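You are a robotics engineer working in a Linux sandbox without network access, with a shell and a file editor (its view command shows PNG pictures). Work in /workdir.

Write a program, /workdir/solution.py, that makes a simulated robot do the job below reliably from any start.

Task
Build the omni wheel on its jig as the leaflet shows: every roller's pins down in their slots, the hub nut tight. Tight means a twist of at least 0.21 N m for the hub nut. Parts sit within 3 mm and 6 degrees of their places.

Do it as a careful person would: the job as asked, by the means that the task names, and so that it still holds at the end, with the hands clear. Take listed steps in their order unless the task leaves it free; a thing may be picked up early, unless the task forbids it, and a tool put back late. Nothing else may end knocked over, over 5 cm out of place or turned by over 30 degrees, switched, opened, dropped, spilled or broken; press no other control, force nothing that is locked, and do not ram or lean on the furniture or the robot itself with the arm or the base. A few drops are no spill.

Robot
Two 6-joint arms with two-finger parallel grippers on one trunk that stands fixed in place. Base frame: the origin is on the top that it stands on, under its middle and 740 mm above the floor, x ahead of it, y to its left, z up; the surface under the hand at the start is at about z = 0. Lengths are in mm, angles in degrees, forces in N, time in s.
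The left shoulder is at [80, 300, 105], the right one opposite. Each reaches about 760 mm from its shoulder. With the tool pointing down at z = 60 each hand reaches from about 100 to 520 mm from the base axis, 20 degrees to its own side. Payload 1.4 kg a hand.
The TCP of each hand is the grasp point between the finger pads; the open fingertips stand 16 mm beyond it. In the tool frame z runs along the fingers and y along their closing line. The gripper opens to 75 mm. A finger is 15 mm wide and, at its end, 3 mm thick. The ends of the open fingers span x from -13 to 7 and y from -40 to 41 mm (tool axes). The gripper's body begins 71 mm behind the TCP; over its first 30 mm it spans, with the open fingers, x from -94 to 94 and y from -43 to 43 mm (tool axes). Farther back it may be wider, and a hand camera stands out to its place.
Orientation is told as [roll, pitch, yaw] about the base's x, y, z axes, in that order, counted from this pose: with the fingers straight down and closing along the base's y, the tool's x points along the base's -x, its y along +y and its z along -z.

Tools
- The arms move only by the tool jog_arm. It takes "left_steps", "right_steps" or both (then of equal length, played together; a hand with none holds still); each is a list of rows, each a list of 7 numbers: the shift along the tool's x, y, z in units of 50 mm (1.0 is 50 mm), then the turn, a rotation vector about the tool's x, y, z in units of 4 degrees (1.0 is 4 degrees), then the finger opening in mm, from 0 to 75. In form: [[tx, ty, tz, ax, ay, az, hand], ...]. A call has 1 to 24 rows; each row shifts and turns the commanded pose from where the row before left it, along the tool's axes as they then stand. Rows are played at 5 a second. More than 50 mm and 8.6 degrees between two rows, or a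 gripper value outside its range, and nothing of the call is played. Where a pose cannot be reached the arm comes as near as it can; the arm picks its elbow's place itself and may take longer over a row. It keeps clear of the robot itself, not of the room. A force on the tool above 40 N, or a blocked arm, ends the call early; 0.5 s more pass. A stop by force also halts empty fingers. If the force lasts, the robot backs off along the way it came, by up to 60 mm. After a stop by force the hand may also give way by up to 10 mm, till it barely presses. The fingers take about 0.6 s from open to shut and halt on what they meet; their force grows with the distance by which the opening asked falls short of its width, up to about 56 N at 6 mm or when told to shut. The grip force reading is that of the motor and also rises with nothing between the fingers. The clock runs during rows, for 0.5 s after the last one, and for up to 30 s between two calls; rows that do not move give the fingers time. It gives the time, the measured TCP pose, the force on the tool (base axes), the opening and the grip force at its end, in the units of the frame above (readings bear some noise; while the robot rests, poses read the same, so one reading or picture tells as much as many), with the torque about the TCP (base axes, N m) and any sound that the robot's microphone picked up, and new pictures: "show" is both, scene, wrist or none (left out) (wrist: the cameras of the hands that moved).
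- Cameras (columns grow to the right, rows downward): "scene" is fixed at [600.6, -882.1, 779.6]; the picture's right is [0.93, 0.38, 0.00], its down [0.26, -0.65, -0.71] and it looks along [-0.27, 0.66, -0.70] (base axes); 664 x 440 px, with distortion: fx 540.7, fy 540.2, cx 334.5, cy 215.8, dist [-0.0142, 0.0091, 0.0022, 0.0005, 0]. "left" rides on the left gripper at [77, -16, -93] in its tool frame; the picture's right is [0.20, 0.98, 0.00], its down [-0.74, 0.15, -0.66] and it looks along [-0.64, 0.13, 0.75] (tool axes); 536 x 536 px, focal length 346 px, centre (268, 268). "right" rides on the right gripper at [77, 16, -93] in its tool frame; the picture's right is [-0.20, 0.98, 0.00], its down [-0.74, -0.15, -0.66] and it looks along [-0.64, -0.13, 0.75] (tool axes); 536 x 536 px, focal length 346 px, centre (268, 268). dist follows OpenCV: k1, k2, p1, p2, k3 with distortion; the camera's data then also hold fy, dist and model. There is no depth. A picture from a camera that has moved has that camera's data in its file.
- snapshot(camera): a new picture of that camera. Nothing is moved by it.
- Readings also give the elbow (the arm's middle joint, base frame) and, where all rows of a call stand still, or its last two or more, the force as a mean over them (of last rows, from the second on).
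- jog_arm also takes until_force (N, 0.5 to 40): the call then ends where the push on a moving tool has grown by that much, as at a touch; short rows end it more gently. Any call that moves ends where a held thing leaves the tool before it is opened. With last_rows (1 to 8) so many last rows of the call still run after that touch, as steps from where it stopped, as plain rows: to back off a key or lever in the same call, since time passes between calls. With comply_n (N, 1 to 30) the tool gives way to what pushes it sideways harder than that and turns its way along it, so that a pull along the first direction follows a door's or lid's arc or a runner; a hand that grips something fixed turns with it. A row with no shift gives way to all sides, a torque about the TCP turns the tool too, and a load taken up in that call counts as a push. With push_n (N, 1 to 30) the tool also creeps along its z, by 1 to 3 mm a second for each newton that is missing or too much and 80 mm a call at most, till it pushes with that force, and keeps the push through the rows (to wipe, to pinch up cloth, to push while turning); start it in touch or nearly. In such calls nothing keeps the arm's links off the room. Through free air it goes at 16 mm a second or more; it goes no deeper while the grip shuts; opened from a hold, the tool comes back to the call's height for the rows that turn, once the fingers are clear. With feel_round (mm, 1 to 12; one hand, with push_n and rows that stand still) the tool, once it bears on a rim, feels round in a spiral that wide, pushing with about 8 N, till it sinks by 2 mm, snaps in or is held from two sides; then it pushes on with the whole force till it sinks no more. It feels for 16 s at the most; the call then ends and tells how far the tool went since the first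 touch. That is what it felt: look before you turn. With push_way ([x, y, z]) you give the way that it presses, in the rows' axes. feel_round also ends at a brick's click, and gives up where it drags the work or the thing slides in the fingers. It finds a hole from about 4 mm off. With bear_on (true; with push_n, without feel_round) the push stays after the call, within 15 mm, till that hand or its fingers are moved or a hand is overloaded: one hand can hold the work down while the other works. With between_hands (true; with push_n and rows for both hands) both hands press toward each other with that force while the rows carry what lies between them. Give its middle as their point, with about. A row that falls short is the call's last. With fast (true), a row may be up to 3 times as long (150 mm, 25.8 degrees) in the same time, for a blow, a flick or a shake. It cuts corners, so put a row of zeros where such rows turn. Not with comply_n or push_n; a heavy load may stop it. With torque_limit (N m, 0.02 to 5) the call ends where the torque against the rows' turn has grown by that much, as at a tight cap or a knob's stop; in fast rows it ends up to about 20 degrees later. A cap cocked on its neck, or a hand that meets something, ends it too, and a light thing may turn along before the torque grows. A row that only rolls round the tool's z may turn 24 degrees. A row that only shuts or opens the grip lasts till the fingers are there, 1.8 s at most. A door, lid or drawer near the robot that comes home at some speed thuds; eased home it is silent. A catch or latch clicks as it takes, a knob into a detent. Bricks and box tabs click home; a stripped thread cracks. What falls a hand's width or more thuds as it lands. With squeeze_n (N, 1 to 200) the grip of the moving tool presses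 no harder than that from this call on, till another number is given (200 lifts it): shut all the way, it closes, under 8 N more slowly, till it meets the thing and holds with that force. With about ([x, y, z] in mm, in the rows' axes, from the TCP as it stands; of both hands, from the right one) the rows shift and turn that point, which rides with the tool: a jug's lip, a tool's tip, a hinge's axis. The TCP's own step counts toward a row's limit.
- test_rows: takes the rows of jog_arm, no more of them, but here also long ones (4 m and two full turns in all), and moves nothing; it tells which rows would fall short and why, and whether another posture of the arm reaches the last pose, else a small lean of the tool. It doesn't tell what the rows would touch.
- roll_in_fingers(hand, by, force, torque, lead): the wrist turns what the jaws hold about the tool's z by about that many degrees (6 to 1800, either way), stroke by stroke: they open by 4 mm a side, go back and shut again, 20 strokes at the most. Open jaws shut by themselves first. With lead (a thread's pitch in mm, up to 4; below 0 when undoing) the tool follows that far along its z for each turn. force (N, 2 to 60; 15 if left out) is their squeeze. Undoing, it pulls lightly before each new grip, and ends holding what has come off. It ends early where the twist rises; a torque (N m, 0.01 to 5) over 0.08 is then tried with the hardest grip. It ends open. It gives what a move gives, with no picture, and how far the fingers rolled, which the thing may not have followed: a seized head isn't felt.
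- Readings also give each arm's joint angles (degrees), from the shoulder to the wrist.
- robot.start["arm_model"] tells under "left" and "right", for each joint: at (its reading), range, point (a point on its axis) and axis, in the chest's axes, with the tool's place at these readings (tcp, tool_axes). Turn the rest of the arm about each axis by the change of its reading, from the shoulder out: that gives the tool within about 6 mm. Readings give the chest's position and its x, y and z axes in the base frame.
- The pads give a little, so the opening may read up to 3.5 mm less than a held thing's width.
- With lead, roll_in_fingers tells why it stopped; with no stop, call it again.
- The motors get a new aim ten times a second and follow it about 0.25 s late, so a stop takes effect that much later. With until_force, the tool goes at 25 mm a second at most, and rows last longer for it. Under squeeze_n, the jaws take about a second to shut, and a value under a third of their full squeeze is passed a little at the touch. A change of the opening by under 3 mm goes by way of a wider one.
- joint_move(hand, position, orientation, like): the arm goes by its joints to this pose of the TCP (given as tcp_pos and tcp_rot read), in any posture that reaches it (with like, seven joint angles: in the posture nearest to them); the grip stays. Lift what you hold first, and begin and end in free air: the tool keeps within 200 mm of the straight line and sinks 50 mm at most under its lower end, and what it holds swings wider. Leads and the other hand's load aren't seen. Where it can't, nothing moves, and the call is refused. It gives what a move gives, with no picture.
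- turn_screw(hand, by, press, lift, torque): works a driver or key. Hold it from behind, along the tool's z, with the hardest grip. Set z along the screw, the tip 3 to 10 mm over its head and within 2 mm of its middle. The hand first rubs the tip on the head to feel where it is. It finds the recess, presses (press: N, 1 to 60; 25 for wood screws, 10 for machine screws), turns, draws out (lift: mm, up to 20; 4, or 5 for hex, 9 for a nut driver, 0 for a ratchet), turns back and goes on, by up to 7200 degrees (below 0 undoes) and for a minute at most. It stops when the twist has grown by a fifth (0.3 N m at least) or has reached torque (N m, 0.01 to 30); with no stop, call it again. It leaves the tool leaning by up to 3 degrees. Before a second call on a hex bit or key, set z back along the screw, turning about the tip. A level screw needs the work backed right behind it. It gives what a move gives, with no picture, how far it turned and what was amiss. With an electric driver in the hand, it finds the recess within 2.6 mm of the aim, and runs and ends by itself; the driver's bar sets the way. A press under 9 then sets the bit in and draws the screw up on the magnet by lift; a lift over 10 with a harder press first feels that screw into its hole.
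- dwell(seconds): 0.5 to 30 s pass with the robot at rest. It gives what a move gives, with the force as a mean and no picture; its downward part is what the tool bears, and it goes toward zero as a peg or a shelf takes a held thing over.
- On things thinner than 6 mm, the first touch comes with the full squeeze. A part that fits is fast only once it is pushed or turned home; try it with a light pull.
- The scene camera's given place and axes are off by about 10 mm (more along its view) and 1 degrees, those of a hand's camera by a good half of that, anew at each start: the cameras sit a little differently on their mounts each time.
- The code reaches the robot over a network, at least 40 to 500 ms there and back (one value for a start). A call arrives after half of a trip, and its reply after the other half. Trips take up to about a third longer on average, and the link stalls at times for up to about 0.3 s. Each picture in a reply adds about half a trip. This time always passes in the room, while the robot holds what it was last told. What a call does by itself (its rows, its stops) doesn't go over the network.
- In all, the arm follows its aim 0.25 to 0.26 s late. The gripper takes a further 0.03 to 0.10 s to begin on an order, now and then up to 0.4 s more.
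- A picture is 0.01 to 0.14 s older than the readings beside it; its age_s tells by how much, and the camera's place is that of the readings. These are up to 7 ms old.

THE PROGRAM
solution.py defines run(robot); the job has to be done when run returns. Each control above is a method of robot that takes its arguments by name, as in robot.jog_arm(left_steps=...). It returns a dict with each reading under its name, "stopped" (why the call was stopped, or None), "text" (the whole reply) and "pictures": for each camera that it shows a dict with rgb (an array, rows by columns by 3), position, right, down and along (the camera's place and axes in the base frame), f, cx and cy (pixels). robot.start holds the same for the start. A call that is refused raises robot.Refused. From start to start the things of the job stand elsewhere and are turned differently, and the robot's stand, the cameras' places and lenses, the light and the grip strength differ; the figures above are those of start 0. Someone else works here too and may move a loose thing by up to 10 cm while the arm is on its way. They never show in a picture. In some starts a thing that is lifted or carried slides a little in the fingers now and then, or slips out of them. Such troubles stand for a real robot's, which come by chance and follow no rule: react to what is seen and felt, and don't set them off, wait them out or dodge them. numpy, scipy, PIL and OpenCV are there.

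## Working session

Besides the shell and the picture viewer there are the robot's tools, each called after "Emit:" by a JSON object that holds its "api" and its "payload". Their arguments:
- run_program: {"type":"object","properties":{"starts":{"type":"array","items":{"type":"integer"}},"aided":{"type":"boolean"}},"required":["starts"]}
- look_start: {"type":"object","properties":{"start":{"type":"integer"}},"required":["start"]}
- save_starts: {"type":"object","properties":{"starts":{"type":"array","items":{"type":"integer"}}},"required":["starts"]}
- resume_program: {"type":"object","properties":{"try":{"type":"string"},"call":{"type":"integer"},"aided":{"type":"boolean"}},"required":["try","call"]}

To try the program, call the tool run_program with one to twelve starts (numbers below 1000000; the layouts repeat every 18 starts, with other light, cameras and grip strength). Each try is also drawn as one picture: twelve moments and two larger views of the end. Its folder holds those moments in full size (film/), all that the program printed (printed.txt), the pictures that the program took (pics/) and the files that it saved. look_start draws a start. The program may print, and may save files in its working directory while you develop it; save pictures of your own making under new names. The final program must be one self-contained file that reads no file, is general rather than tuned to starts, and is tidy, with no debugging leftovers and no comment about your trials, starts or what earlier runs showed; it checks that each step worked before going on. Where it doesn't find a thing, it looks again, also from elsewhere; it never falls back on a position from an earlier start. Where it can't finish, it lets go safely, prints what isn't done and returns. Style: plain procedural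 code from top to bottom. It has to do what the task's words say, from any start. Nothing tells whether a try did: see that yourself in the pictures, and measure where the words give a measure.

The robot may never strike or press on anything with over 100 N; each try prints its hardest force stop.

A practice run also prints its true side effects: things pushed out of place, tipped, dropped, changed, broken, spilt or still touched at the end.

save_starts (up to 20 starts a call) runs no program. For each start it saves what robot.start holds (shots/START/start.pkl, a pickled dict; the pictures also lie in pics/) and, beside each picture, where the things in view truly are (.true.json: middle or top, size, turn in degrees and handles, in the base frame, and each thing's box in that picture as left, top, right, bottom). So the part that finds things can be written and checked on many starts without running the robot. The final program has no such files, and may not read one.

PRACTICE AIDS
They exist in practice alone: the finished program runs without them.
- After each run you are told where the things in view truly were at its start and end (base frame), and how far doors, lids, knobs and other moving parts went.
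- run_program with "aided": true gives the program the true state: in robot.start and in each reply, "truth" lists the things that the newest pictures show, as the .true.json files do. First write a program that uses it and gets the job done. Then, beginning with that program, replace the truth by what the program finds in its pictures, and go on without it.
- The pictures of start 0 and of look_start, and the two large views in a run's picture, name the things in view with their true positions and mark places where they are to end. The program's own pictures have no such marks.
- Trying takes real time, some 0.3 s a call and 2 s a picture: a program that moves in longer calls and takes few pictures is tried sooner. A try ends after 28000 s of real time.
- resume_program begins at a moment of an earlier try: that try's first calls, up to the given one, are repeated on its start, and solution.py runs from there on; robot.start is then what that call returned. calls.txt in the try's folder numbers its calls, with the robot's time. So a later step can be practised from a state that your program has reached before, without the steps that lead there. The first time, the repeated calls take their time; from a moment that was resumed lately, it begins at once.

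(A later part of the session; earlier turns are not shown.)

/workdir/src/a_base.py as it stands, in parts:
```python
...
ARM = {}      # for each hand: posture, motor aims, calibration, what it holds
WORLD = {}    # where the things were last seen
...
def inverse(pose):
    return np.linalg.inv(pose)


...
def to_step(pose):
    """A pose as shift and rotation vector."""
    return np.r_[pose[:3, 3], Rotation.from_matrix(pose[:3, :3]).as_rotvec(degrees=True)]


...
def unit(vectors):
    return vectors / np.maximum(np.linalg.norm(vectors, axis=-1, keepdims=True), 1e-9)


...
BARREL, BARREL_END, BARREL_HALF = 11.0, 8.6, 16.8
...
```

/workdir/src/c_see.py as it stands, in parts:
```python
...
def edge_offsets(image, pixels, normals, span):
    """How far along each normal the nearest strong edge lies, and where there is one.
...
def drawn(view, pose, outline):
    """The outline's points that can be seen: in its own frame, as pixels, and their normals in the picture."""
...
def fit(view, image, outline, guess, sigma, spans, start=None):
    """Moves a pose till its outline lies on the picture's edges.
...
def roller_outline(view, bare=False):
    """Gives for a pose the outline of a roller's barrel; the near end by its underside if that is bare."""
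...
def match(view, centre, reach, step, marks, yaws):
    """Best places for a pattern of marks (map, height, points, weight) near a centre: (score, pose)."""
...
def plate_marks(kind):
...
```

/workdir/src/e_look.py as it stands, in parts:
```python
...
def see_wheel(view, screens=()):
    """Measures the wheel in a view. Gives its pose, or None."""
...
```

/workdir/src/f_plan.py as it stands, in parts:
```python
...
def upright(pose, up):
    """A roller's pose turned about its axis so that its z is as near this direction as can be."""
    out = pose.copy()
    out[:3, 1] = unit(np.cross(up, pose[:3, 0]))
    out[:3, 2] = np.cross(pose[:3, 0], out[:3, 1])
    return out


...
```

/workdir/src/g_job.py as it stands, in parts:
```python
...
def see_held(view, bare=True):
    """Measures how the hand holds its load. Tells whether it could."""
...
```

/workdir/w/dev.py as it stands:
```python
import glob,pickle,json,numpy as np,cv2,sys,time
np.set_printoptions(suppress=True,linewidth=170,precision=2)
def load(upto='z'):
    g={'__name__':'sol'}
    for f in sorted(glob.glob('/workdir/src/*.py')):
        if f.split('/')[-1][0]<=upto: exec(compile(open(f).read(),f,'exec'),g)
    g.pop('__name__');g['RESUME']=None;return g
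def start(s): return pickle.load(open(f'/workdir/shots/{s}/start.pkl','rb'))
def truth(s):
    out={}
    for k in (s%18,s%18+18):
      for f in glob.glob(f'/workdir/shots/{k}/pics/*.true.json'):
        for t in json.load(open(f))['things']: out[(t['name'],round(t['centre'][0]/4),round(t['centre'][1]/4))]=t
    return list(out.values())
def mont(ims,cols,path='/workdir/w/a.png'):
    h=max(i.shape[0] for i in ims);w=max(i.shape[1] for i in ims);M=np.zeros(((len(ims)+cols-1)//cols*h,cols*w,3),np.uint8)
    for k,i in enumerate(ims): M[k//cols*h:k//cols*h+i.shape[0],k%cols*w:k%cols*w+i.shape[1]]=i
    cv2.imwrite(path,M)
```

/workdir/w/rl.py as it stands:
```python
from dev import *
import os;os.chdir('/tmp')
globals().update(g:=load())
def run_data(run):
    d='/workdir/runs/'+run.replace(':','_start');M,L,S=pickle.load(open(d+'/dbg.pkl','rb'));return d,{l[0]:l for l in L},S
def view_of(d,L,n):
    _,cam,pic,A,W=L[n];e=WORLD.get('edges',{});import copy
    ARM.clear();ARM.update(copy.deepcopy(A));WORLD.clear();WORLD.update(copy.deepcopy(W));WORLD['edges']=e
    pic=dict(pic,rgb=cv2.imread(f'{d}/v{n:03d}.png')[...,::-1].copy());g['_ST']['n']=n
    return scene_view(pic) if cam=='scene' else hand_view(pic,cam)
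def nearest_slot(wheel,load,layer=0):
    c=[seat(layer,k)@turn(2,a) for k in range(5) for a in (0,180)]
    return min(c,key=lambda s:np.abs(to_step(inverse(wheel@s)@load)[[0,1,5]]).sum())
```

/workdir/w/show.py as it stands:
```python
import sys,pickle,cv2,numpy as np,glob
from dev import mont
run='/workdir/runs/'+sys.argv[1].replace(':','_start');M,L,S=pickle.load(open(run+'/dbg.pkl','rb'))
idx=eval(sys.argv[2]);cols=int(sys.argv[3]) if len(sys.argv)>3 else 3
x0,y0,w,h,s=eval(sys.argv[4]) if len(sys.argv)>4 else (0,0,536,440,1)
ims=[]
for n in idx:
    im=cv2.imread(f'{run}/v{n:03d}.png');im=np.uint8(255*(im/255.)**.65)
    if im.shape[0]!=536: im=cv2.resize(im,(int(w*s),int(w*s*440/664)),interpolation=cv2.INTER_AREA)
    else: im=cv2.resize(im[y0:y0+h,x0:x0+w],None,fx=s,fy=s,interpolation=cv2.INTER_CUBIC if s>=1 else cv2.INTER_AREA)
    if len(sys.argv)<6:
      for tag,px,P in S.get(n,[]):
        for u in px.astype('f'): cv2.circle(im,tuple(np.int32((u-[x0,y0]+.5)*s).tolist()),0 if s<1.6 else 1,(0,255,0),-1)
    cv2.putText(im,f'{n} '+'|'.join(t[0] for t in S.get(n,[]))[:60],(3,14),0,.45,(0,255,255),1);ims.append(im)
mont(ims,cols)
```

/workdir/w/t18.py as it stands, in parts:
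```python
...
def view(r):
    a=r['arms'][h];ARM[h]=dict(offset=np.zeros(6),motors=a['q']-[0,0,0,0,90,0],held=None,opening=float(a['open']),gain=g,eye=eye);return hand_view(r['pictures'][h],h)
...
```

Emit:
{"api": "resume_program", "payload": {"try": "008_start0", "call": 152}}

```text
start 0: the program crashed; ended at 864 s after 321 calls; force stops 0; side effects: none; picture: runs/011_start0/film.png
truly, at the start (base frame, mm): middle spoke plate middle [311.0, -1.0, 16.0], turned 127.0 degrees; cover plate middle [575.0, -194.0, 10.0], turned -48.0 degrees; roller middle [183.0, -127.0, 16.0], turned -47.0 degrees; roller middle [215.0, -161.0, 16.0], turned -47.0 degrees; roller middle [246.0, -195.0, 16.0], turned -47.0 degrees; roller middle [277.0, -229.0, 16.0], turned -47.0 degrees; roller middle [308.0, -262.0, 16.0], turned -47.0 degrees; roller middle [463.0, -328.0, 16.0], turned -32.0 degrees; roller middle [502.0, -352.0, 16.0], turned -32.0 degrees; roller middle [541.0, -376.0, 16.0], turned -32.0 degrees; roller middle [580.0, -400.0, 16.0], turned -32.0 degrees; roller middle [619.0, -425.0, 16.0], turned -32.0 degrees; hub nut middle [614.0, -293.0, 8.0], turned 165.0 degrees; wheel hub middle [416.0, -147.0, 72.0], turned -45.0 degrees; roller holder middle [541.0, -376.0, 9.0], turned -32.0 degrees; roller holder middle [246.0, -195.0, 9.0], turned -47.0 degrees
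truly, at the end (base frame, mm): middle spoke plate middle [417.0, -148.0, 70.0], turned 100.0 degrees; cover plate middle [575.0, -194.0, 10.0], turned -48.0 degrees; roller middle [409.0, -100.0, 51.0], turned -80.0 degrees; roller middle [453.0, -183.0, 51.0], turned -44.0 degrees; roller middle [438.0, -104.0, 75.0], turned -116.0 degrees; roller middle [426.0, -196.0, 75.0], turned -80.0 degrees; roller middle [396.0, -192.0, 51.0], turned 64.0 degrees; roller middle [466.0, -154.0, 75.0], turned -8.0 degrees; roller middle [374.0, -171.0, 75.0], turned 28.0 degrees; roller middle [382.0, -115.0, 75.0], turned 137.0 degrees; hub nut middle [614.0, -293.0, 8.0], turned 165.0 degrees; roller holder middle [246.0, -195.0, 9.0], turned -47.0 degrees; roller holder middle [540.0, -376.0, 9.0], turned -32.0 degrees; wheel hub middle [417.0, -147.0, 72.0], turned -45.0 degrees
Traceback (most recent call last):
  File "solution.py", line 1549, in run
    _run(robot); checkpoint(robot, 'end')  #DBG
    ~~~~^^^^^^^
  File "solution.py", line 1511, in run
    add_plate(robot, 'cover')
    ~~~~~~~~~^^^^^^^^^^^^^^^^
  File "solution.py", line 1540, in <lambda>
    return lambda *a: None if done(*a) else f(*a)  #DBG
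                                            ~^^^^
  File "solution.py", line 1476, in add_plate
    fetched = fetch(robot, kind, [PLACES[kind]])
  File "solution.py", line 1428, in fetch
    things = find_loose(robot, kind)
  File "solution.py", line 1110, in find_loose
    raise RuntimeError(f'no loose {kind} was found')
RuntimeError: no loose cover was found
```

```bash
cd /workdir; grep -v -e travel -e park runs/011_start0/log.txt | sed -n '1,62p' | cut -c1-175;  grep -e CHECK -e SEATED -e "line up" runs/011_start0/log.txt | tail -22 | cut -c1-100
```

```text
 250.1 c152 p63 CHECKPOINT middle cpu 1
 257.6 c155 p64 PLAN middle 4.08 [312.5  -5.3   3.7] 0
 267.1 c158 p65 take middle [-19.1  10.8  37.8   0.7   0.0  -3.1] at [314.7   4.6   3.1] [0.0 0.0 1.0]
 269.8 c160 p66 take middle [-6.0  2.6 18.6  0.1  0.2 -0.4] at [313.7   5.7   3.3] [0.0 0.0 1.0]
 272.1 c161 p66 take settled [-0.3  0.8 -0.5  0.0  0.2 -0.1]
 275.7 c164 p67 held 24.10 [ 0.5 -0.1  0.8 -0.3 -1.1  0.0]
 279.6 c165 p67  line up 65.00 0
 279.6 c166 p68    miss [ 1.8  4.1 64.2  0.4  1.3 -0.1] held True [10.6  0.1 41.8] wheel [ 423.0 -144.6    0.1    0.1   -0.2   25.7] [-0.8  0.4 -1.6] 24.10
 282.9 c168 p69    miss [-0.7  0.5 64.3 -0.4  2.1 -0.2] held True [10.6  0.1 41.8] wheel [ 423.0 -144.2    0.0    0.1   -0.3   25.8] [0.2 0.3 0.3] 24.10
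 286.1 c170 p70    miss [-0.4  1.0 64.4 -0.2  2.0 -0.0] held True [10.6  0.1 41.8] wheel [ 423.1 -144.2   -0.0    0.0   -0.4   25.8] [ 0.9  0.1 -1.4] 24.10
 289.3 c172 p71    miss [-0.4  1.0 64.7 -0.2  2.0 -0.2] held True [10.6  0.1 41.8] wheel [ 422.9 -144.0    0.1    0.1   -0.3   25.9] [-0.9  0.0 -1.0] 24.10
 292.5 c174 p72    miss [-0.5 -0.2 65.0 -0.5  2.1  0.1] held True [10.6  0.1 41.8] wheel [ 423.2 -144.0    0.1    0.1   -0.4   25.8] [ 0.3 -0.1 -1.0] 24.10
 296.1 c175 p72   sink 51.00 1
 296.1 c176 p73    miss [-0.5  0.2 51.0 -0.4 -0.1 -0.1] held True [10.6  0.1 41.8] wheel [ 422.5 -144.1    0.1    0.1    0.2   26.0] [-0.6  0.4 -0.6] 24.10
 299.7 c177 p73   sink 37.00 1
 299.7 c178 p74    miss [ 0.0  0.1 37.3  0.4  0.1  0.2] held True [10.6  0.1 41.8] wheel [ 422.6 -143.7   -0.1    0.0   -0.1   26.0] [ 1.0  0.2 -0.1] 24.10
 299.7 c178 p74  line up 11 0
 299.7 c179 p75    miss [ 0.0  0.1 37.3  0.3  0.1  0.2] held True [10.6  0.1 41.8] wheel [ 422.6 -143.7   -0.1    0.1   -0.1   26.0] [ 1.0  0.2 -0.1] 24.10
 302.8 c181 p76    miss [ 0.2  0.9 10.9 -1.0  1.2 -1.0] held True [10.6  0.1 41.7] wheel [ 422.4 -143.0   -0.9    1.6    0.2   27.0] [ 0.5 -0.6 -0.6] 24.10
 306.2 c183 p77    miss [-0.0  0.6 10.9 -1.1  1.3 -0.2] held True [10.6  0.1 41.7] wheel [ 422.4 -143.0   -0.9    1.6    0.2   27.0] [ 0.6  0.5 -0.2] 24.10
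 309.6 c185 p78    miss [ 0.7  0.9  9.7 -2.1  0.8 -0.3] held True [10.6  0.1 41.7] wheel [ 421.3 -143.1    0.6    2.0    1.1   27.1] [-0.5  0.0 -0.3] 24.10
 313.0 c187 p79    miss [-0.2  0.8  9.5 -2.0  0.9 -0.0] held True [10.6  0.1 41.7] wheel [ 421.3 -143.1    0.6    2.0    1.1   27.1] [-0.4  0.4 -0.3] 24.10
 316.3 c189 p80    miss [ 0.3  0.3  9.4 -2.0  0.9 -0.1] held True [10.6  0.1 41.8] wheel [ 421.3 -143.1    0.6    2.0    1.1   27.1] [-0.6 -0.1 -1.1] 24.10
 319.7 c190 p80   sink 0 1
 319.7 c191 p81    miss [ 0.1  0.3 -0.6 -2.0  0.8 -0.0] held True [ 9.8  0.1 41.9] wheel [ 421.3 -143.1    0.6    2.0    1.1   27.1] [-0.3  0.6  0.6] 24.10
 324.1 c194 p82 PLATE [ 423.2 -144.5    0.4    0.2   -0.3   27.1]
 324.1 c194 p82 CHECKPOINT roller10 cpu 7
 324.1 c194 p82 PLAN roller 1.49 [ 588.2 -396.2   13.8] 2
 330.6 c196 p83 take roller [-0.1  3.1 48.4  0.2  0.1  0.6] at [ 587.1 -394.8   13.7] [-0.0 -0.0  1.0]
 333.1 c198 p84 take roller [ 0.1  0.6 16.9 -0.0  0.1  0.2] at [ 587.2 -394.0   15.3] [-0.0 -0.0  1.0]
 338.7 c201 p84 take settled [ 0.3  0.5  0.6 -0.2 -0.5 -0.0]
 342.2 c204 p85 held 20.90 [-0.8 -0.1 -4.6  0.0  0.6 -0.0]
 346.4 c205 p85  line up 15.50 0
 346.4 c206 p86    miss [ 3.5  0.3 23.0  0.0  1.9 -1.0] held True [ 0.3  0.0 13.8] wheel [ 422.4 -142.3   -0.0   -0.1   -0.2   27.4] [ 0.4 -1.0  0.4] 20.90
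 348.5 c208 p87    miss [ 1.1 -0.7 14.4  0.0 -0.9  0.5] held True [-0.0 -0.1 14.3] wheel [ 422.6 -143.0   -0.4   -0.2   -0.1   27.3] [-2.2  0.2 -0.5] 20.90
 351.6 c210 p88    miss [ 0.8 -0.2 14.6  0.0 -1.2  0.1] held True [-0.1 -0.1 14.4] wheel [ 422.3 -142.4   -0.3   -0.2   -0.1   27.4] [-0.5 -0.1 -0.8] 20.90
 354.8 c212 p89    miss [ 0.4  0.6 14.7 -0.0 -1.5 -0.0] held True [-0.2 -0.1 14.6] wheel [ 423.0 -142.9    0.2   -0.2   -0.2   27.4] [ 0.1 -0.1 -0.1] 20.90
 357.9 c214 p90    miss [ 0.1 -0.4 14.9 -0.0 -1.4 -0.1] held True [-0.1 -0.1 14.5] wheel [ 422.5 -142.5   -0.4   -0.2   -0.1   27.4] [ 0.4 -0.6 -0.2] 20.90
 361.1 c215 p90   sink 7 1
 361.1 c216 p91    miss [ 0.2  0.3  4.5 -0.0 -1.4 -0.2] held True [ 0.2 -0.1 14.3] wheel [ 422.7 -141.6    0.2   -0.2   -0.2   27.5] [ 0.1 -0.2  0.0] 20.90
 364.3 c217 p91   sink 0 1
 364.3 c218 p92    miss [-0.0  0.2  1.6  0.0 -0.4  0.1] held True [ 0.3 -0.0 14.1] wheel [ 423.2 -142.4    0.1   -0.5   -1.2   27.4] [ 0.1 -0.3  1.6] 20.90
 368.4 c221 p93 SEATED [ 0.2 -0.3  1.0 -0.0  0.8 -0.4] 0.99
 368.4 c221 p93 CHECKPOINT roller11 cpu 9
 368.4 c221 p93 PLAN roller 1.51 [ 469.4 -323.3   13.5] 2
 374.4 c223 p94 take roller [-2.4  0.7 45.8 -0.4 -0.1 -0.4] at [ 470.3 -324.2   15.0] [-0.0  0.0  1.0]
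 376.8 c225 p95 take roller [-2.7  0.9 19.1  0.0  0.2 -0.2] at [ 470.2 -323.4   15.2] [-0.0  0.0  1.0]
 384.3 c229 p95 take settled [ 0.5  0.3 -0.7  0.6 -0.1 -0.0]
 387.9 c232 p96 held 20.70 [-0.7 -0.1  0.7  0.0  0.9 -0.0]
 391.7 c233 p96  line up 15.50 0
 391.7 c234 p97    miss [ 1.0  2.0 20.6  0.0 -1.2  0.7] held True [-0.8 -0.2  9.9] wheel [ 421.7 -143.0   -0.4   -0.0   -0.1   27.3] [ 0.9  0.0 -0.9] 20.70
 393.9 c236 p98    miss [ 2.1  2.0 16.3  0.0 -1.3  0.3] held True [-1.1 -0.3 10.4] wheel [ 422.4 -144.4   -0.2   -0.0   -0.2   27.1] [0.3 0.1 0.2] 20.70
 397.0 c238 p99    miss [ 1.0  0.3 15.9  0.0 -1.3  0.1] held True [-1.2 -0.3 10.5] wheel [ 422.2 -144.6   -0.4   -0.0   -0.2   27.2] [ 0.2  0.2 -0.6] 20.70
 400.2 c240 p100    miss [-0.2 -0.2 16.1 -0.0 -0.6 -0.0] held True [-1.0 -0.3 10.2] wheel [ 422.0 -143.8   -0.3   -0.0   -0.2   27.2] [-0.4  0.1 -0.5] 20.70
 403.3 c241 p100   sink 7 1
 403.3 c242 p101    miss [-0.1  0.1 10.6  0.0  2.5 -0.7] held True [-0.3 -0.1  9.3] wheel [ 421.6 -143.9   -0.6    0.0   -0.1   27.2] [-0.9  0.2  0.2] 20.70
 406.4 c243 p101   sink 7 1.50
 406.4 c244 p102    miss [ 0.2 -0.2  6.7 -0.0  3.2  0.7] held True [-0.4 -0.1  9.2] wheel [ 421.2 -143.7   -0.2   -0.1   -0.2   26.5] [-1.8 -0.6 -1.0] 20.70
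 409.6 c245 p102   sink 0 1
 409.6 c246 p103    miss [ 0.2 -0.3  2.0  0.0  3.6 -0.1] held True [-0.3 -0.1  9.2] wheel [ 420.6 -143.5   -0.5    0.4    0.1   26.4] [1.2 0.0 2.4] 20.70
 413.7 c249 p104 SEATED [ 0.5 -0.2 -0.0 -0.0  0.3 -0.4] 0.93
 413.7 c249 p104 CHECKPOINT roller12 cpu 11
 279.6 c165 p67  line up 65.00 0
 299.7 c178 p74  line up 11 0
 324.1 c194 p82 CHECKPOINT roller10 cpu 7
 346.4 c205 p85  line up 15.50 0
 368.4 c221 p93 SEATED [ 0.2 -0.3  1.0 -0.0  0.8 -0.4] 0.99
 368.4 c221 p93 CHECKPOINT roller11 cpu 9
 391.7 c233 p96  line up 15.50 0
 413.7 c249 p104 SEATED [ 0.5 -0.2 -0.0 -0.0  0.3 -0.4] 0.93
 413.7 c249 p104 CHECKPOINT roller12 cpu 11
 435.1 c260 p107  line up 15.50 0
 456.2 c275 p115  line up 15.50 0.70
 486.2 c295 p125  line up 15.50 -0.70
 505.8 c309 p132 SEATED [ 0.3  0.2  0.7  0.0 -0.6 -0.2] 1.00
 505.8 c309 p132 CHECKPOINT roller13 cpu 16
 525.8 c319 p135  line up 15.50 0
 555.0 c339 p145 SEATED [-0.3  0.2  0.9  0.0 -0.5 -0.3] 0.93
 555.0 c339 p145 CHECKPOINT roller14 cpu 18
 559.0 c341 p146 CHECKPOINT roller14 cpu 18
 594.8 c357 p151 CHECKPOINT roller14 cpu 22
 612.6 c368 p155  line up 15.50 0
 638.1 c386 p164 SEATED [-0.1  0.3  0.4  0.0 -0.3  0.4] 0.99
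 638.1 c386 p164 CHECKPOINT cover cpu 24
```

```bash
cd /workdir; grep -v -e park runs/011_start0/log.txt | awk '$1>434 && $1<506' | cut -c1-165 | grep -v sink;  awk '$1>554 && $1<612' runs/011_start0/log.txt | cut -c1-130; awk '$1>638' runs/011_start0/log.txt | head -12; cd w; python3 show.py 011:0 "[68,74,76,81,82,165,166,167]" 4 "(0,0,536,440,.8)"
```

```text
 435.1 c260 p107  line up 15.50 0
 435.1 c261 p108    miss [ 1.6 -3.0 22.6 -0.0  1.9  0.4] held True [0.7 0.0 7.4] wheel [ 423.1 -143.8   -0.8   -0.1    0.0   26.2] [-1.4 -0.7  0.0] 21.10
 437.2 c263 p109    miss [ 2.7  1.2 17.4  0.0  0.4 -0.4] held True [0.8 0.1 7.2] wheel [ 422.9 -141.6   -0.3   -0.1   -0.1   26.5] [-1.1  0.0 -0.1] 21.10
 440.4 c265 p110    miss [-0.2  0.5 18.7  0.0  2.4 -0.2] held True [1.0 0.1 6.8] wheel [ 423.3 -141.9   -0.2   -0.2   -0.2   26.4] [ 0.1 -1.1 -0.2] 21.10
 443.6 c267 p111    miss [ 0.5  0.0 14.9 -0.0 -0.4 -0.5] held True [ 0.8 -0.1  7.1] wheel [ 423.2 -142.2   -0.5   -0.2   -0.1   26.4] [ 0.4 -0.4  0.0] 21.10
 446.7 c269 p112    miss [-0.5  0.1  6.9  0.0 -4.1  1.1] held True [1.2 0.1 6.1] wheel [ 423.2 -142.3   -0.1   -0.2   -0.2   26.0] [ 0.0 -0.6 -0.8] 21.10
 449.9 c271 p113    miss [-0.6  0.5  4.4  0.0 -5.1  0.0] held True [1.4 0.3 5.4] wheel [ 423.4 -141.9   -0.5   -0.3   -0.1   26.5] [-1.2 -0.6 -0.2] 21.10
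 453.0 c273 p114    miss [-0.8  0.7  5.5  0.0 -7.3  0.1] held True [1.5 0.4 4.2] wheel [ 423.2 -141.8   -0.6   -0.2    0.0   26.6] [-1.1 -0.1  0.0] 21.10
 456.2 c275 p115    miss [-0.8  0.6  4.9 -0.0 -6.4 -0.5] held True [1.4 0.4 4.6] wheel [ 423.4 -142.0   -0.7   -0.4    0.5   27.0] [-1.1 -1.1  1.4] 21.10
 456.2 c275 p115  line up 15.50 0.70
 456.2 c276 p116    miss [-1.6  0.6  4.9 -0.0 -6.4 -0.5] held False [1.4 0.4 4.6] wheel [ 423.4 -142.0   -0.7   -0.4    0.5   27.0] [-1.1 -1.1  1.4] 21.10
 459.0 c278 p117    miss [-1.1 -0.5 11.9  0.0  0.2 -0.8] held True [1.2 0.0 6.3] wheel [ 424.4 -142.7   -0.3   -0.1   -0.1   27.3] [ 1.3  0.4 -0.1] 21.10
 462.1 c280 p118    miss [ 0.0 -0.1 13.8  0.1  5.6 -1.1] held True [ 1.0 -0.0  6.9] wheel [ 424.2 -142.2   -0.0   -0.1   -0.2   27.4] [-0.4 -0.3 -0.8] 21.10
 464.4 c282 p119    miss [ 0.2  1.1 17.2 -0.0  2.1  0.1] held True [1.1 0.1 6.7] wheel [ 423.4 -141.5   -0.4   -0.2   -0.1   27.6] [-0.4 -0.6 -1.1] 21.10
 467.6 c284 p120    miss [ 0.5 -0.2 17.4 -0.0  0.4  0.3] held True [ 0.9 -0.0  7.1] wheel [ 423.4 -141.3   -0.4   -0.1   -0.1   27.5] [-0.8 -0.8 -0.4] 21.10
 470.8 c286 p121    miss [-0.2  0.8 20.1 -0.0  0.9  0.2] held True [ 0.8 -0.0  7.2] wheel [ 423.2 -141.5   -0.6   -0.2    0.0   27.6] [-1.8 -0.7 -0.4] 21.10
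 476.9 c289 p122    miss [-1.1  0.8  6.7  0.0 -2.6  0.8] held True [1.1 0.0 7.1] wheel [ 422.9 -141.6   -0.4   -0.2   -0.0   27.2] [-0.9 -0.3 -1.1] 21.10
 480.0 c291 p123    miss [-0.1  0.1  3.1  0.0 -3.2  0.5] held True [1.2 0.1 6.8] wheel [ 423.3 -142.0   -0.6   -0.1   -0.1   27.2] [1.1 0.3 0.7] 21.10
 483.1 c293 p124    miss [-0.5  0.4  2.7  0.0 -2.2  0.0] held True [1.3 0.1 7.1] wheel [ 423.5 -141.6   -0.5   -0.2   -0.0   27.2] [-0.6 -0.5 -0.2] 21.10
 486.2 c295 p125    miss [-0.7  0.5  3.9 -0.0 -4.6 -0.4] held True [1.3 0.3 5.8] wheel [ 423.5 -141.3   -0.4   -0.3   -0.1   27.8] [-0.8 -0.5  0.6] 21.10
 486.2 c295 p125  line up 15.50 -0.70
 486.2 c296 p126    miss [ 0.0  0.5  4.0 -0.0 -4.6 -0.4] held False [1.3 0.3 5.8] wheel [ 423.4 -141.3   -0.4   -0.3   -0.1   27.8] [-0.8 -0.5  0.6] 21.10
 489.0 c298 p127    miss [-0.4 -1.2 14.0 -0.0 -2.0 -0.6] held True [1.2 0.2 6.2] wheel [ 424.1 -142.4   -0.2   -0.2   -0.1   28.4] [0.8 0.0 0.1] 21.10
 492.1 c300 p128    miss [-0.1 -0.3 13.8 -0.0 -2.2 -0.1] held True [1.1 0.1 6.4] wheel [ 423.8 -142.0   -0.3   -0.2   -0.0   28.4] [-1.1  0.2 -0.5] 21.10
 495.4 c302 p129    miss [-0.0  0.8 10.0 -0.0 -0.2 -0.5] held True [1.1 0.1 6.4] wheel [ 423.8 -141.3   -0.5   -0.2   -0.1   28.7] [-0.8 -0.2 -0.5] 21.10
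 498.6 c304 p130    miss [ 0.2  0.2  6.9 -0.0 -1.4 -0.3] held True [1.3 0.2 5.7] wheel [ 423.6 -140.5   -0.0   -0.1   -0.2   28.8] [-0.2 -0.1  0.1] 21.10
 501.7 c306 p131    miss [-0.8  0.1  1.7  0.0  0.6 -0.4] held True [1.3 0.1 6.8] wheel [ 422.8 -140.9   -0.5   -0.1   -0.0   28.8] [ 0.8 -0.4  0.2] 21.10
 505.8 c309 p132 SEATED [ 0.3  0.2  0.7  0.0 -0.6 -0.2] 1.00
 505.8 c309 p132 CHECKPOINT roller13 cpu 16
 505.8 c309 p132 PLAN roller 4.68 [ 252.8 -190.2   15.4] 0
 505.8 c309 p132 travel right [ 30.0 -12.0 127.0  55.0  -2.0 -13.0] 2
 555.0 c339 p145 SEATED [-0.3  0.2  0.9  0.0 -0.5 -0.3] 0.93
 555.0 c339 p145 CHECKPOINT roller14 cpu 18
 555.0 c339 p145 PLAN roller 6.98 [ 497.6 -187.1   17.3] 0
 555.0 c339 p145 travel right [12.0 47.0 52.0 75.0 -3.0 13.0] 3
 559.0 c341 p146 take: not where it was
 559.0 c341 p146 CHECKPOINT roller14 cpu 18
 559.0 c341 p146 PLAN roller 20.91 [ 630.6 -422.4   14.3] 0
 559.0 c341 p146 park right [-60.0 -18.0 110.0  78.0   0.0   0.0] True
 564.5 c343 p147 RELAY 16.70 [220.0 -10.0  11.0]
 564.5 c343 p147 travel right [-17.0  56.0  38.0  69.0  -1.0 104.0] 1
 572.5 c345 p148 take roller [ 4.2  3.0 45.3  0.0  0.5  1.1] at [ 628.8 -419.4   15.0] [-0.0 -0.0  1.0]
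 575.0 c347 p149 take roller [ 3.2 -1.5 15.5 -0.5 -0.2 -0.0] at [ 628.7 -417.3   15.3] [-0.0 -0.0  1.0]
 577.2 c348 p149 take settled [ 0.7  0.1  1.2  0.2  0.1 -0.2]
 580.8 c351 p150 held 20.90 [-0.2 -0.2 -0.5  0.0  0.2  0.2]
 580.8 c351 p150 travel right [61.0 29.0 87.0 68.0 -0.0  1.0] 2
 594.8 c357 p151 CHECKPOINT roller14 cpu 22
 594.8 c357 p151 travel right [54.0 20.0 78.0 82.0 -0.0 47.0] 1
 597.7 c359 p152 PLAN roller 1.28 [223.7  -9.7  12.1] 0
 597.7 c359 p152 travel right [61.0 18.0 96.0 60.0  0.0  0.0] 1
 601.1 c361 p153 take roller [-3.4 -0.9 40.3  0.0 -0.3  0.1] at [222.6  -8.8  14.0] [ 0.0 -0.0  1.0]
 603.4 c363 p154 take roller [-1.0 -0.4 20.0  0.0  0.1  0.1] at [222.5 -10.0  13.5] [-0.0 -0.0  1.0]
 605.7 c364 p154 take settled [-0.1 -0.2 -0.8  0.0  0.3 -0.1]
 609.1 c367 p155 held 20.60 [-0.2 -0.0  2.0  0.0  0.9 -0.2]
 609.1 c367 p155 travel right [ 33.0  27.0  76.0  71.0   2.0 -14.0] 2
 638.1 c386 p164 SEATED [-0.1  0.3  0.4  0.0 -0.3  0.4] 0.99
 638.1 c386 p164 CHECKPOINT cover cpu 24
 638.1 c386 p164 travel right [  7.0  34.0  65.0  65.0  -2.0 102.0] 2
 645.5 c389 p165 park right [-70.0 -18.0 110.0  78.0   0.0  80.0] True
 650.9 c391 p166 travel right [  7.0  34.0  65.0  65.0  -2.0 102.0] 1
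 656.4 c393 p167 park left [ 40.0 -18.0 110.0  78.0   0.0  80.0] True
 659.8 c394 p167 park right [-70.0 -18.0 110.0  78.0   0.0  80.0] True
 664.6 c396 p168 travel right [  7.0  34.0  65.0  65.0  -2.0 102.0] 1
 670.0 c398 p169 travel right [ 28.0  10.0  91.0  71.0  -1.0 100.0] 2
 673.9 c400 p170 travel right [ 16.0 -24.0 121.0  75.0  -2.0  93.0] 1
 677.0 c402 p171 park right [-70.0 -18.0 110.0  78.0   0.0  80.0] True
 681.2 c403 p171 travel left [-38.0  27.0  71.0  66.0  -2.0 102.0] 4
```

View /workdir/w/a.png

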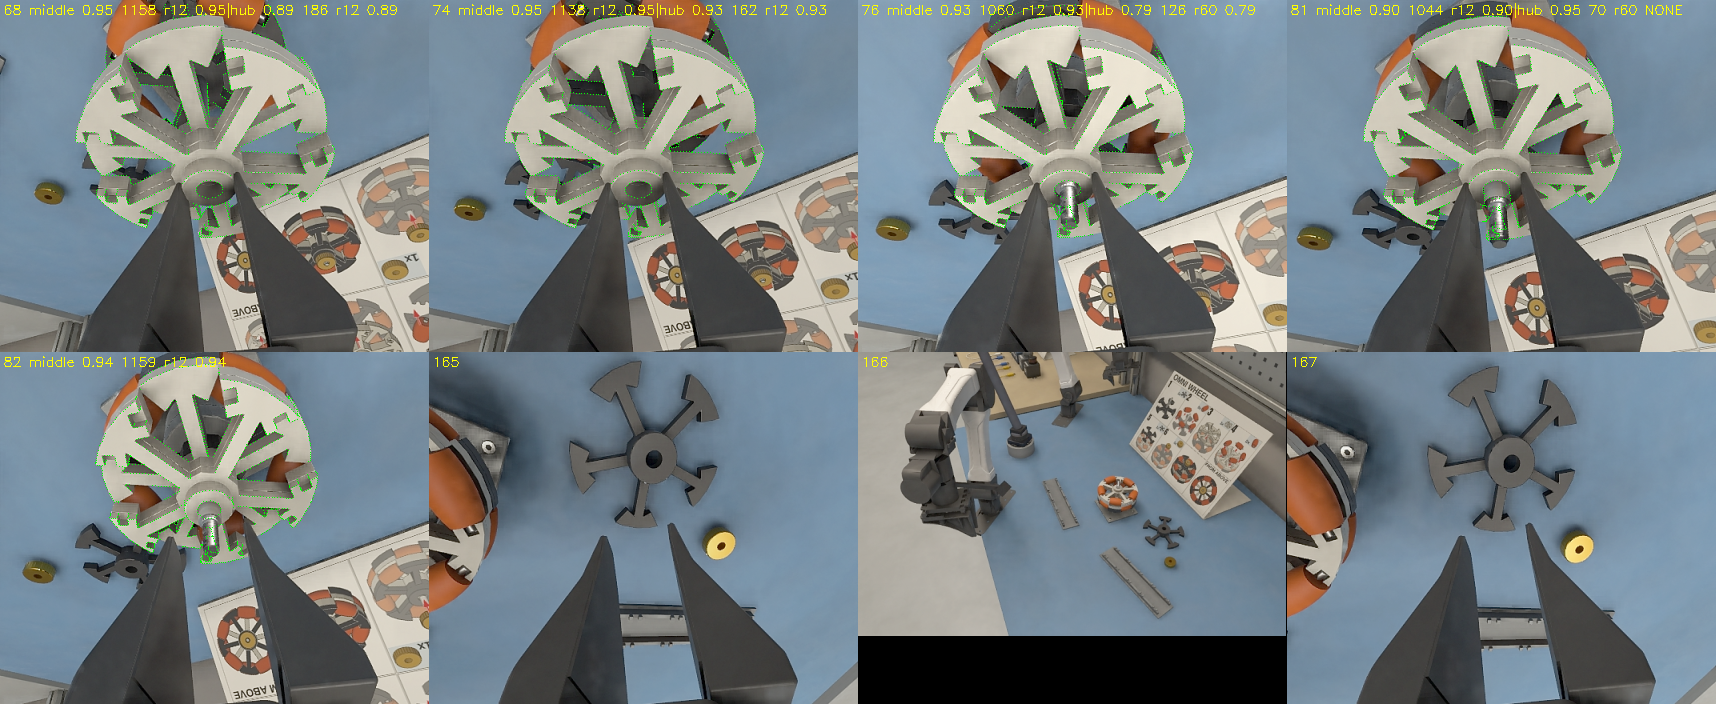

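```bash
cd /workdir/w; python3 - <<'E'
from rl import *
for run,ns in (('011:0',(165,82,110)),('008:0',(64,69,8,3)),('008:3',(3,8,71)),('008:11',(3,8)),('008:1',(3,8))):
  d,L,S=run_data(run)
  for n in ns:
    if L[n][1]=='scene': continue
    v=view_of(d,L,n);t=(255*(v['tones']/255)**(1/.7)).sum(2)+15;b=v['bench']>.9;o=(v['bench']<.1)&(v['orange']<.1)&(v['hidden']==0)
    print(run,n,'bench',b.mean().round(2),np.percentile(t[b],[10,50,90]).round(),'other',np.percentile(t[o],[5,25,50,75,95]).round())
d,L,S=run_data('011:0');v=view_of(d,L,165);t=(255*(v['tones']/255)**(1/.7)).sum(2)+15;print(t[20:60:8,225:265:8].round(),match(v,(580,-190),100,2.,plate_marks('cover'),np.arange(0,72,6))[0][0])
E
python3 show.py 011:0 "[107,109,110,111,112,114,118,124]" 4 "(170,130,200,220,2.1)"
```

```text
011:0 165 bench 0.59 [208.0 340.0 381.0] other [ 68.0 175.0 198.0 269.0 497.0]
011:0 82 bench 0.36 [318.0 354.0 377.0] other [143.0 280.0 433.0 578.0 639.0]
011:0 110 bench 0.43 [206.0 339.0 399.0] other [ 59.0 172.0 244.0 456.0 542.0]
008:0 64 bench 0.52 [213.0 373.0 470.0] other [ 94.0 221.0 361.0 511.0 644.0]
008:0 69 bench 0.43 [ 98.0 278.0 442.0] other [171.0 269.0 362.0 532.0 720.0]
008:0 8 bench 0.51 [312.0 366.0 439.0] other [ 96.0 201.0 269.0 324.0 564.0]
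008:0 3 bench 0.56 [329.0 391.0 421.0] other [ 96.0 184.0 228.0 336.0 564.0]
008:3 3 bench 0.54 [249.0 301.0 339.0] other [ 71.0 125.0 170.0 238.0 335.0]
008:3 8 bench 0.57 [272.0 320.0 348.0] other [ 78.0 151.0 215.0 272.0 350.0]
008:3 71 bench 0.61 [257.0 313.0 356.0] other [133.0 239.0 394.0 452.0 486.0]
008:11 3 bench 0.47 [245.0 319.0 363.0] other [ 71.0 160.0 199.0 279.0 408.0]
008:11 8 bench 0.48 [272.0 327.0 353.0] other [ 80.0 162.0 245.0 304.0 496.0]
008:1 3 bench 0.48 [272.0 347.0 367.0] other [ 93.0 147.0 225.0 350.0 569.0]
008:1 8 bench 0.55 [309.0 358.0 386.0] other [103.0 166.0 243.0 304.0 566.0]
[[208.0 131.0 180.0 183.0 185.0]
 [179.0 181.0 184.0 184.0 185.0]
 [188.0 187.0 187.0 192.0 188.0]
 [191.0 192.0 190.0 157.0 133.0]
 [193.0  63.0 195.0 198.0 211.0]] 0.4688139
```

View /workdir/w/a.png

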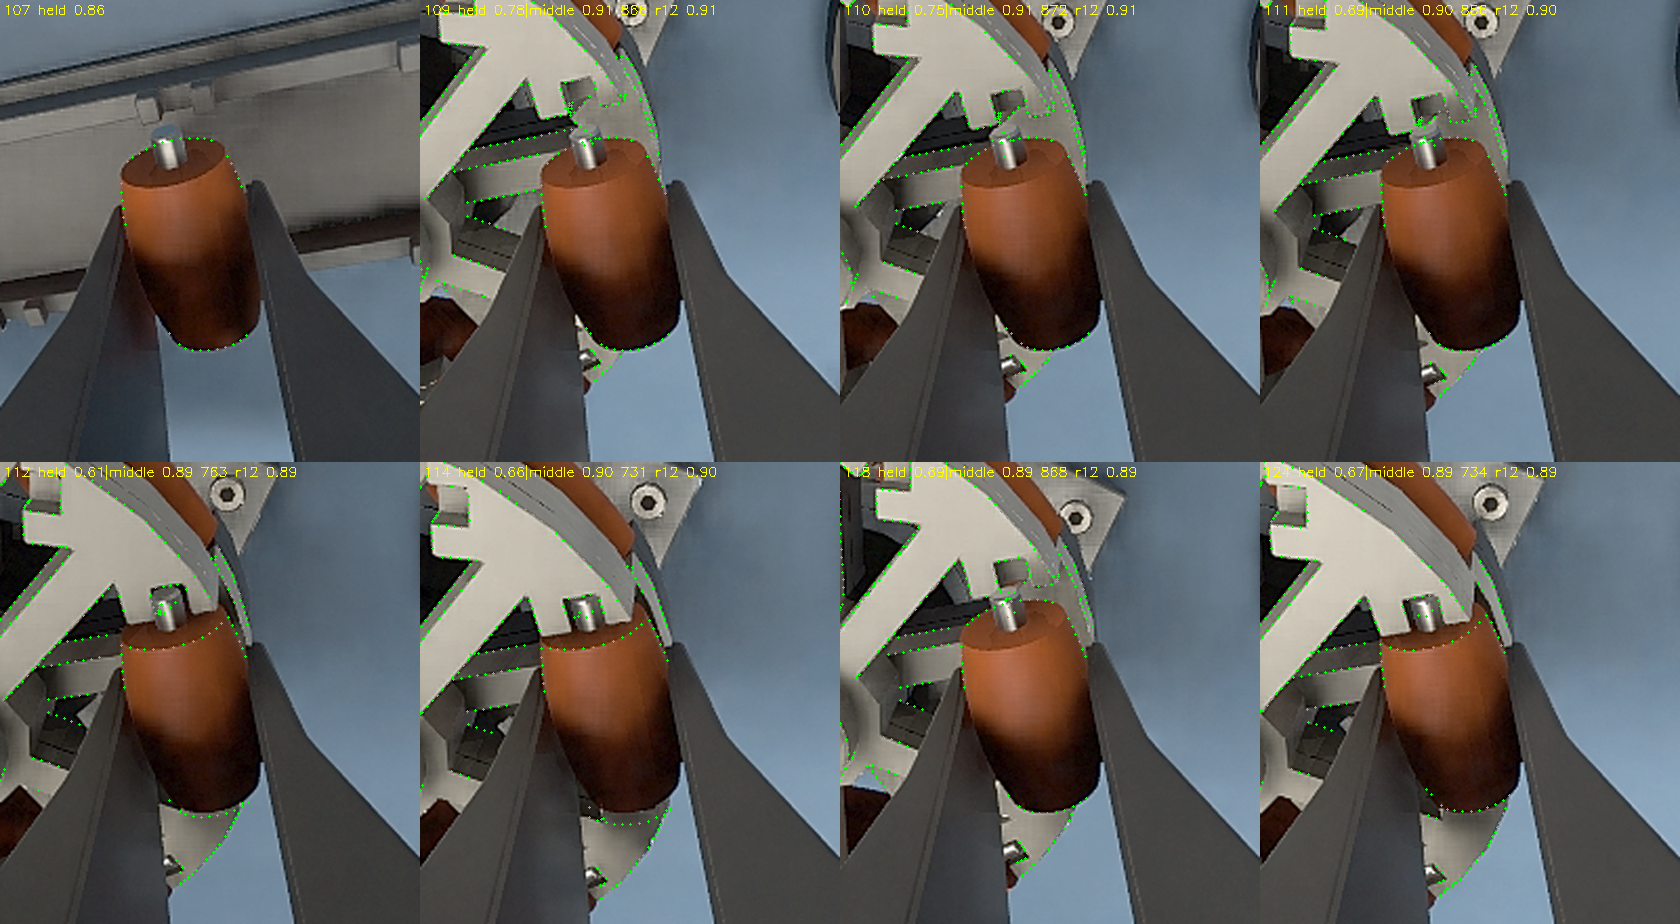

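```bash
cd /workdir/w; cat > t21.py <<'E'
from rl import *
import itertools
def outline2(view,bare,scale):
    def outline(pose):
        eye = (inverse(pose) @ view['pose'])[:3, 3]
        x = np.linspace(1.5 - BARREL_HALF, BARREL_HALF - 1.5, 22)
        slope = -2 * (BARREL - BARREL_END) * x / BARREL_HALF ** 2
        radius, facing = BARREL + slope * x / 2, np.arctan2(eye[2], eye[1])
        width = np.arccos(np.clip((radius + slope * (eye[0] - x)) / np.hypot(*eye[1:]), -1, 1))
        curves = [np.c_[x, radius * np.cos(facing + s * width), radius * np.sin(facing + s * width)] for s in (-1, 1)]
        for end,flip in [(-BARREL_HALF,0),(BARREL_HALF,0)]+[(np.sign(eye[0])*BARREL_HALF,1)]*bare:
            arc = facing + np.linspace(-1.1, 1.1, 14) + np.pi * flip
            curves.append(np.c_[np.full(14, end), BARREL_END * np.cos(arc), BARREL_END * np.sin(arc)])
        points, tangents = np.vstack(curves), np.vstack([np.gradient(c, axis=0) for c in curves])
        outward = np.sign((np.cross(tangents, eye - points) * points).sum(1))
        return scale*points, -unit(tangents) * outward[:, None]
    return outline
res={}
for run in ('011:0','008:0','008:1','008:3','008:11'):
    d,L,S=run_data(run);seq=None
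    for n in sorted(L):
        A=L[n][3];cam=L[n][1]
        if cam=='scene' or not A[cam]['held'] or A[cam]['held']['kind']!='roller': seq=None;continue
        if run in('008:3','008:0') and L[n][4]['seated'][5:]: break
        v=view_of(d,L,n)
        if seq is None: seq=(run,n);see_held(v);H=ARM[cam]['held']['pose'].copy()
        z=(v['tool']@H)[2,3]-WORLD['wheel'][2,3];lay=len(WORLD['seated'])>=5;bare=seq[1]==n or z>51+23*lay+11.5
        rgb=255*(v['tones']/255)**(1/.7);r,gg,b=cv2.split(rgb);ch=np.float32(250*(r-b)/(r+gg+b+40))
        both=np.float32(np.dstack([v['tones'],ch*.6]))
        for name,im,ol in (('old',v['warmth'],roller_outline(v,bare)),('chroma',ch,roller_outline(v,True)),('tones',v['tones'],outline2(v,bare,1)),('both',both,outline2(v,bare,1))):
            G=v['tool']@H;P,sh=fit(v,im,ol,G,[4,1.5,4,.1,2,2],(5,3,2))
            res.setdefault(name,{}).setdefault(seq,[]).append(np.r_[to_step(inverse(G)@P)[[0,1,2,4,5]],sh,bare])
for name,R in res.items():
    E=np.vstack([np.array(x)[:,:5]-np.median(np.array(x)[:,:5],0) for x in R.values()]);A=np.vstack(list(R.values()))
    print(name.ljust(7),'rms',E.std(0),'95%',np.percentile(np.abs(E),95,0),'mean bare',A[A[:,6]>0].mean(0)[:6],'sunk',A[A[:,6]==0].mean(0)[:6],'min share',np.percentile(A[:,5],[0,5]))
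    if name=='both':
        for k,x in R.items(): print('  ',k,len(x),np.median(x,0)[:5],np.std(x,0)[:5])
E
python3 t21.py
```

```text
Traceback (most recent call last):
  File "/workdir/w/t21.py", line 31, in <module>
    G=v['tool']@H;P,sh=fit(v,im,ol,G,[4,1.5,4,.1,2,2],(5,3,2))
                       ~~~^^^^^^^^^^^^^^^^^^^^^^^^^^^^^^^^^^^^
  File "/workdir/src/c_see.py", line 129, in fit
    points, pixels, normals = drawn(view, pose, outline)
                              ~~~~~^^^^^^^^^^^^^^^^^^^^^
  File "/workdir/src/c_see.py", line 113, in drawn
    points, tangents = outline(pose)
                       ~~~~~~~^^^^^^
  File "/workdir/w/t21.py", line 11, in outline
    for end,flip in [(-BARREL_HALF,0),(BARREL_HALF,0)]+[(np.sign(eye[0])*BARREL_HALF,1)]*bare:
                                                       ~~~~~~~~~~~~~~~~~~~~~~~~~~~~~~~~~^~~~~
TypeError: can't multiply sequence by non-int of type 'numpy.bool'
```

```bash
cd /workdir/w; sed -i 's/1)\]\*bare:/1)]*int(bare):/' t21.py; python3 t21.py
```

```text
old     rms [0.2 0.1 0.3 0.6 0.2] 95% [0.4 0.2 0.7 1.4 0.5] mean bare [ 0.1 -0.0 -0.1 -0.1  0.1  0.9] sunk [-0.1  0.0  0.2 -0.5  0.2  0.9] min share [0.6 0.6]
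chroma  rms [0.7 0.2 1.0 0.9 0.5] 95% [1.6 0.5 2.4 2.2 1.2] mean bare [ 0.6 -0.0 -0.9  0.2  0.0  0.9] sunk [-0.0  0.0  0.1  0.4  0.5  0.8] min share [0.5 0.6]
tones   rms [0.4 0.1 0.5 0.4 0.1] 95% [0.7 0.2 0.9 0.9 0.2] mean bare [ 0.9 -0.1 -1.0 -0.6  0.0  0.9] sunk [ 0.2  0.0 -0.2 -0.0  0.1  1.0] min share [0.9 0.9]
both    rms [0.4 0.1 0.5 0.4 0.1] 95% [0.7 0.2 1.0 0.9 0.2] mean bare [ 0.9 -0.1 -1.1 -0.6  0.0  0.9] sunk [ 0.2  0.0 -0.3 -0.1  0.1  1.0] min share [0.8 0.9]
   ('011:0', 85) 8 [ 0.7 -0.1 -0.9 -0.4  0.0] [0.3 0.1 0.4 0.2 0.1]
   ('011:0', 96) 8 [ 0.6 -0.1 -0.6  0.2 -0.1] [0.2 0.0 0.1 0.1 0.1]
   ('011:0', 107) 25 [ 0.0 -0.1 -0.4 -0.0  0.1] [0.6 0.2 0.8 0.6 0.1]
   ('011:0', 135) 10 [ 0.9 -0.1 -0.7 -0.7  0.3] [0.3 0.0 0.2 0.3 0.2]
   ('011:0', 150) 2 [ 0.3 -0.1 -0.6 -0.2 -0.1] [0.1 0.0 0.2 0.2 0.1]
   ('011:0', 155) 9 [ 1.2 -0.2 -1.3 -1.1  0.1] [0.3 0.0 0.2 0.2 0.0]
   ('008:0', 13) 7 [ 0.6 -0.2 -0.6 -0.3 -0.3] [0.2 0.0 0.3 0.1 0.1]
   ('008:0', 23) 9 [ 0.6 -0.1 -0.7  0.1 -0.2] [0.3 0.1 0.3 0.2 0.0]
   ('008:0', 35) 6 [ 0.8 -0.1 -1.1 -1.0  0.2] [0.3 0.1 0.4 0.2 0.1]
   ('008:0', 44) 7 [ 0.9 -0.1 -0.9 -0.3  0.0] [0.3 0.1 0.3 0.1 0.0]
   ('008:0', 54) 9 [ 0.8 -0.2 -0.8 -0.5 -0.2] [0.2 0.1 0.2 0.0 0.1]
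   ('008:0', 93) 9 [ 0.5 -0.1 -0.5  0.3 -0.2] [0.2 0.0 0.2 0.1 0.0]
   ('008:1', 12) 25 [ 0.3 -0.1 -0.4  0.8 -0.0] [0.3 0.1 0.4 0.7 0.1]
   ('008:3', 12) 6 [ 0.9  0.3 -1.0 -1.3  0.3] [0.3 0.0 0.4 0.1 0.1]
   ('008:3', 21) 8 [ 1.3  0.3 -1.6 -1.5 -0.1] [0.3 0.1 0.4 0.1 0.1]
   ('008:3', 32) 13 [ 0.6  0.2 -0.6 -0.2  0.6] [0.3 0.1 0.4 0.3 0.1]
   ('008:3', 48) 9 [ 1.4  0.4 -1.6 -1.4  0.1] [0.2 0.0 0.3 0.1 0.1]
   ('008:3', 60) 10 [ 1.0  0.2 -1.1 -0.3  0.2] [0.3 0.1 0.3 0.2 0.1]
   ('008:3', 176) 9 [ 0.1  0.1 -0.1 -0.4  0.1] [0.4 0.1 0.4 0.2 0.0]
   ('008:11', 12) 6 [ 1.3 -0.2 -1.7 -1.3  0.1] [0.4 0.1 0.5 0.3 0.1]
   ('008:11', 21) 8 [ 1.0 -0.3 -1.2 -0.9 -0.3] [0.4 0.1 0.6 0.2 0.1]
   ('008:11', 32) 8 [ 1.3 -0.2 -1.7 -1.1  0.1] [0.3 0.1 0.4 0.2 0.1]
   ('008:11', 43) 6 [ 0.7 -0.1 -1.3 -1.1  0.3] [0.2 0.1 0.3 0.2 0.1]
   ('008:11', 52) 7 [ 1.1 -0.3 -1.4 -1.5 -0.1] [0.3 0.1 0.5 0.1 0.1]
   ('008:11', 96) 9 [ 1.1 -0.1 -1.4 -0.6 -0.2] [0.7 0.1 0.8 0.5 0.1]
```

```bash
cd /workdir/w; cat > t22.py <<'E'
from rl import *
src=open('t21.py').read();exec(src[src.index('def outline2'):src.index('res={}')])
data=[]
for run in ('011:0','008:0','008:1','008:3','008:11'):
    d,L,S=run_data(run);seq=None
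    for n in sorted(L):
        A=L[n][3];cam=L[n][1]
        if cam=='scene' or not A[cam]['held'] or A[cam]['held']['kind']!='roller': seq=None;continue
        if run[:3]=='008' and len(L[n][4]['seated'])>=5: break
        if run=='008:1' and n>16: break
        v=view_of(d,L,n)
        if seq is None: seq=(run,n);see_held(v);H=ARM[cam]['held']['pose'].copy();w=None
        else: w=see_wheel(v)
        lay=int(len(WORLD['seated'])>=5);z=99 if w is None else (inverse(w)@v['tool']@H)[2,3]-51-22.9*lay
        v={k:v[k] for k in ('pose','hand','size','focal','middle','dist','tones','hidden','tool')}
        data.append((seq,v,H,w,lay,bool(z>12)))
for HALF,END,R in ((16.8,8.6,11),(16.8,8.4,11),(16.8,8.2,11),(16.6,8.3,10.9),(16.5,8.3,11),(16.5,8.1,11),(16.5,8.3,10.8)):
    BARREL_HALF,BARREL_END,BARREL=HALF,END,R;out={};gap=[];rs=[]
    for seq,v,H,w,lay,bare in data:
        G=v['tool']@H;ol=outline2(v,bare,1);P,sh=fit(v,v['tones'],ol,G,[4,1.5,4,.1,2,2],(4,2,2))
        pts,px,nm=drawn(v,P,ol);o,f=edge_offsets(v['tones'],px,nm,2);rs.append(np.median(np.abs(o[f])))
        out.setdefault(seq,[]).append(np.r_[to_step(inverse(G)@P)[[0,1,2,4,5]],bare])
        if not bare:
            m=to_step(inverse(w@nearest_slot(w,P,lay))@upright(P,w[:3,2]))
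            if m[2]<8: gap.append(m)
    E=np.vstack([np.array(x)[:,:5]-np.median(np.array(x)[:,:5],0) for x in out.values()]);A=np.vstack(list(out.values()));gap=np.array(gap)
    print(HALF,END,R,'res',np.mean(rs).round(3),'rms',E.std(0),'bare-sunk',(E[A[:,5]>0].mean(0)-E[A[:,5]==0].mean(0))[[0,2,3]],'gap x',gap[:,0].mean().round(2),gap[:,0].std().round(2),'z low',np.percentile(gap[:,2],[5,25,45]),'pitch',gap[:,4].mean().round(1))
E
python3 t22.py 2>&1 | sed 's/  */ /g'
```

```text
Traceback (most recent call last):
 File "/workdir/w/t22.py", line 2, in <module>
 src=open('t21.py').read();exec(src[src.index('def outline2'):src.index('res={}')])
 ~~~~^^^^^^^^^^
FileNotFoundError: [Errno 2] No such file or directory: 't21.py'
```

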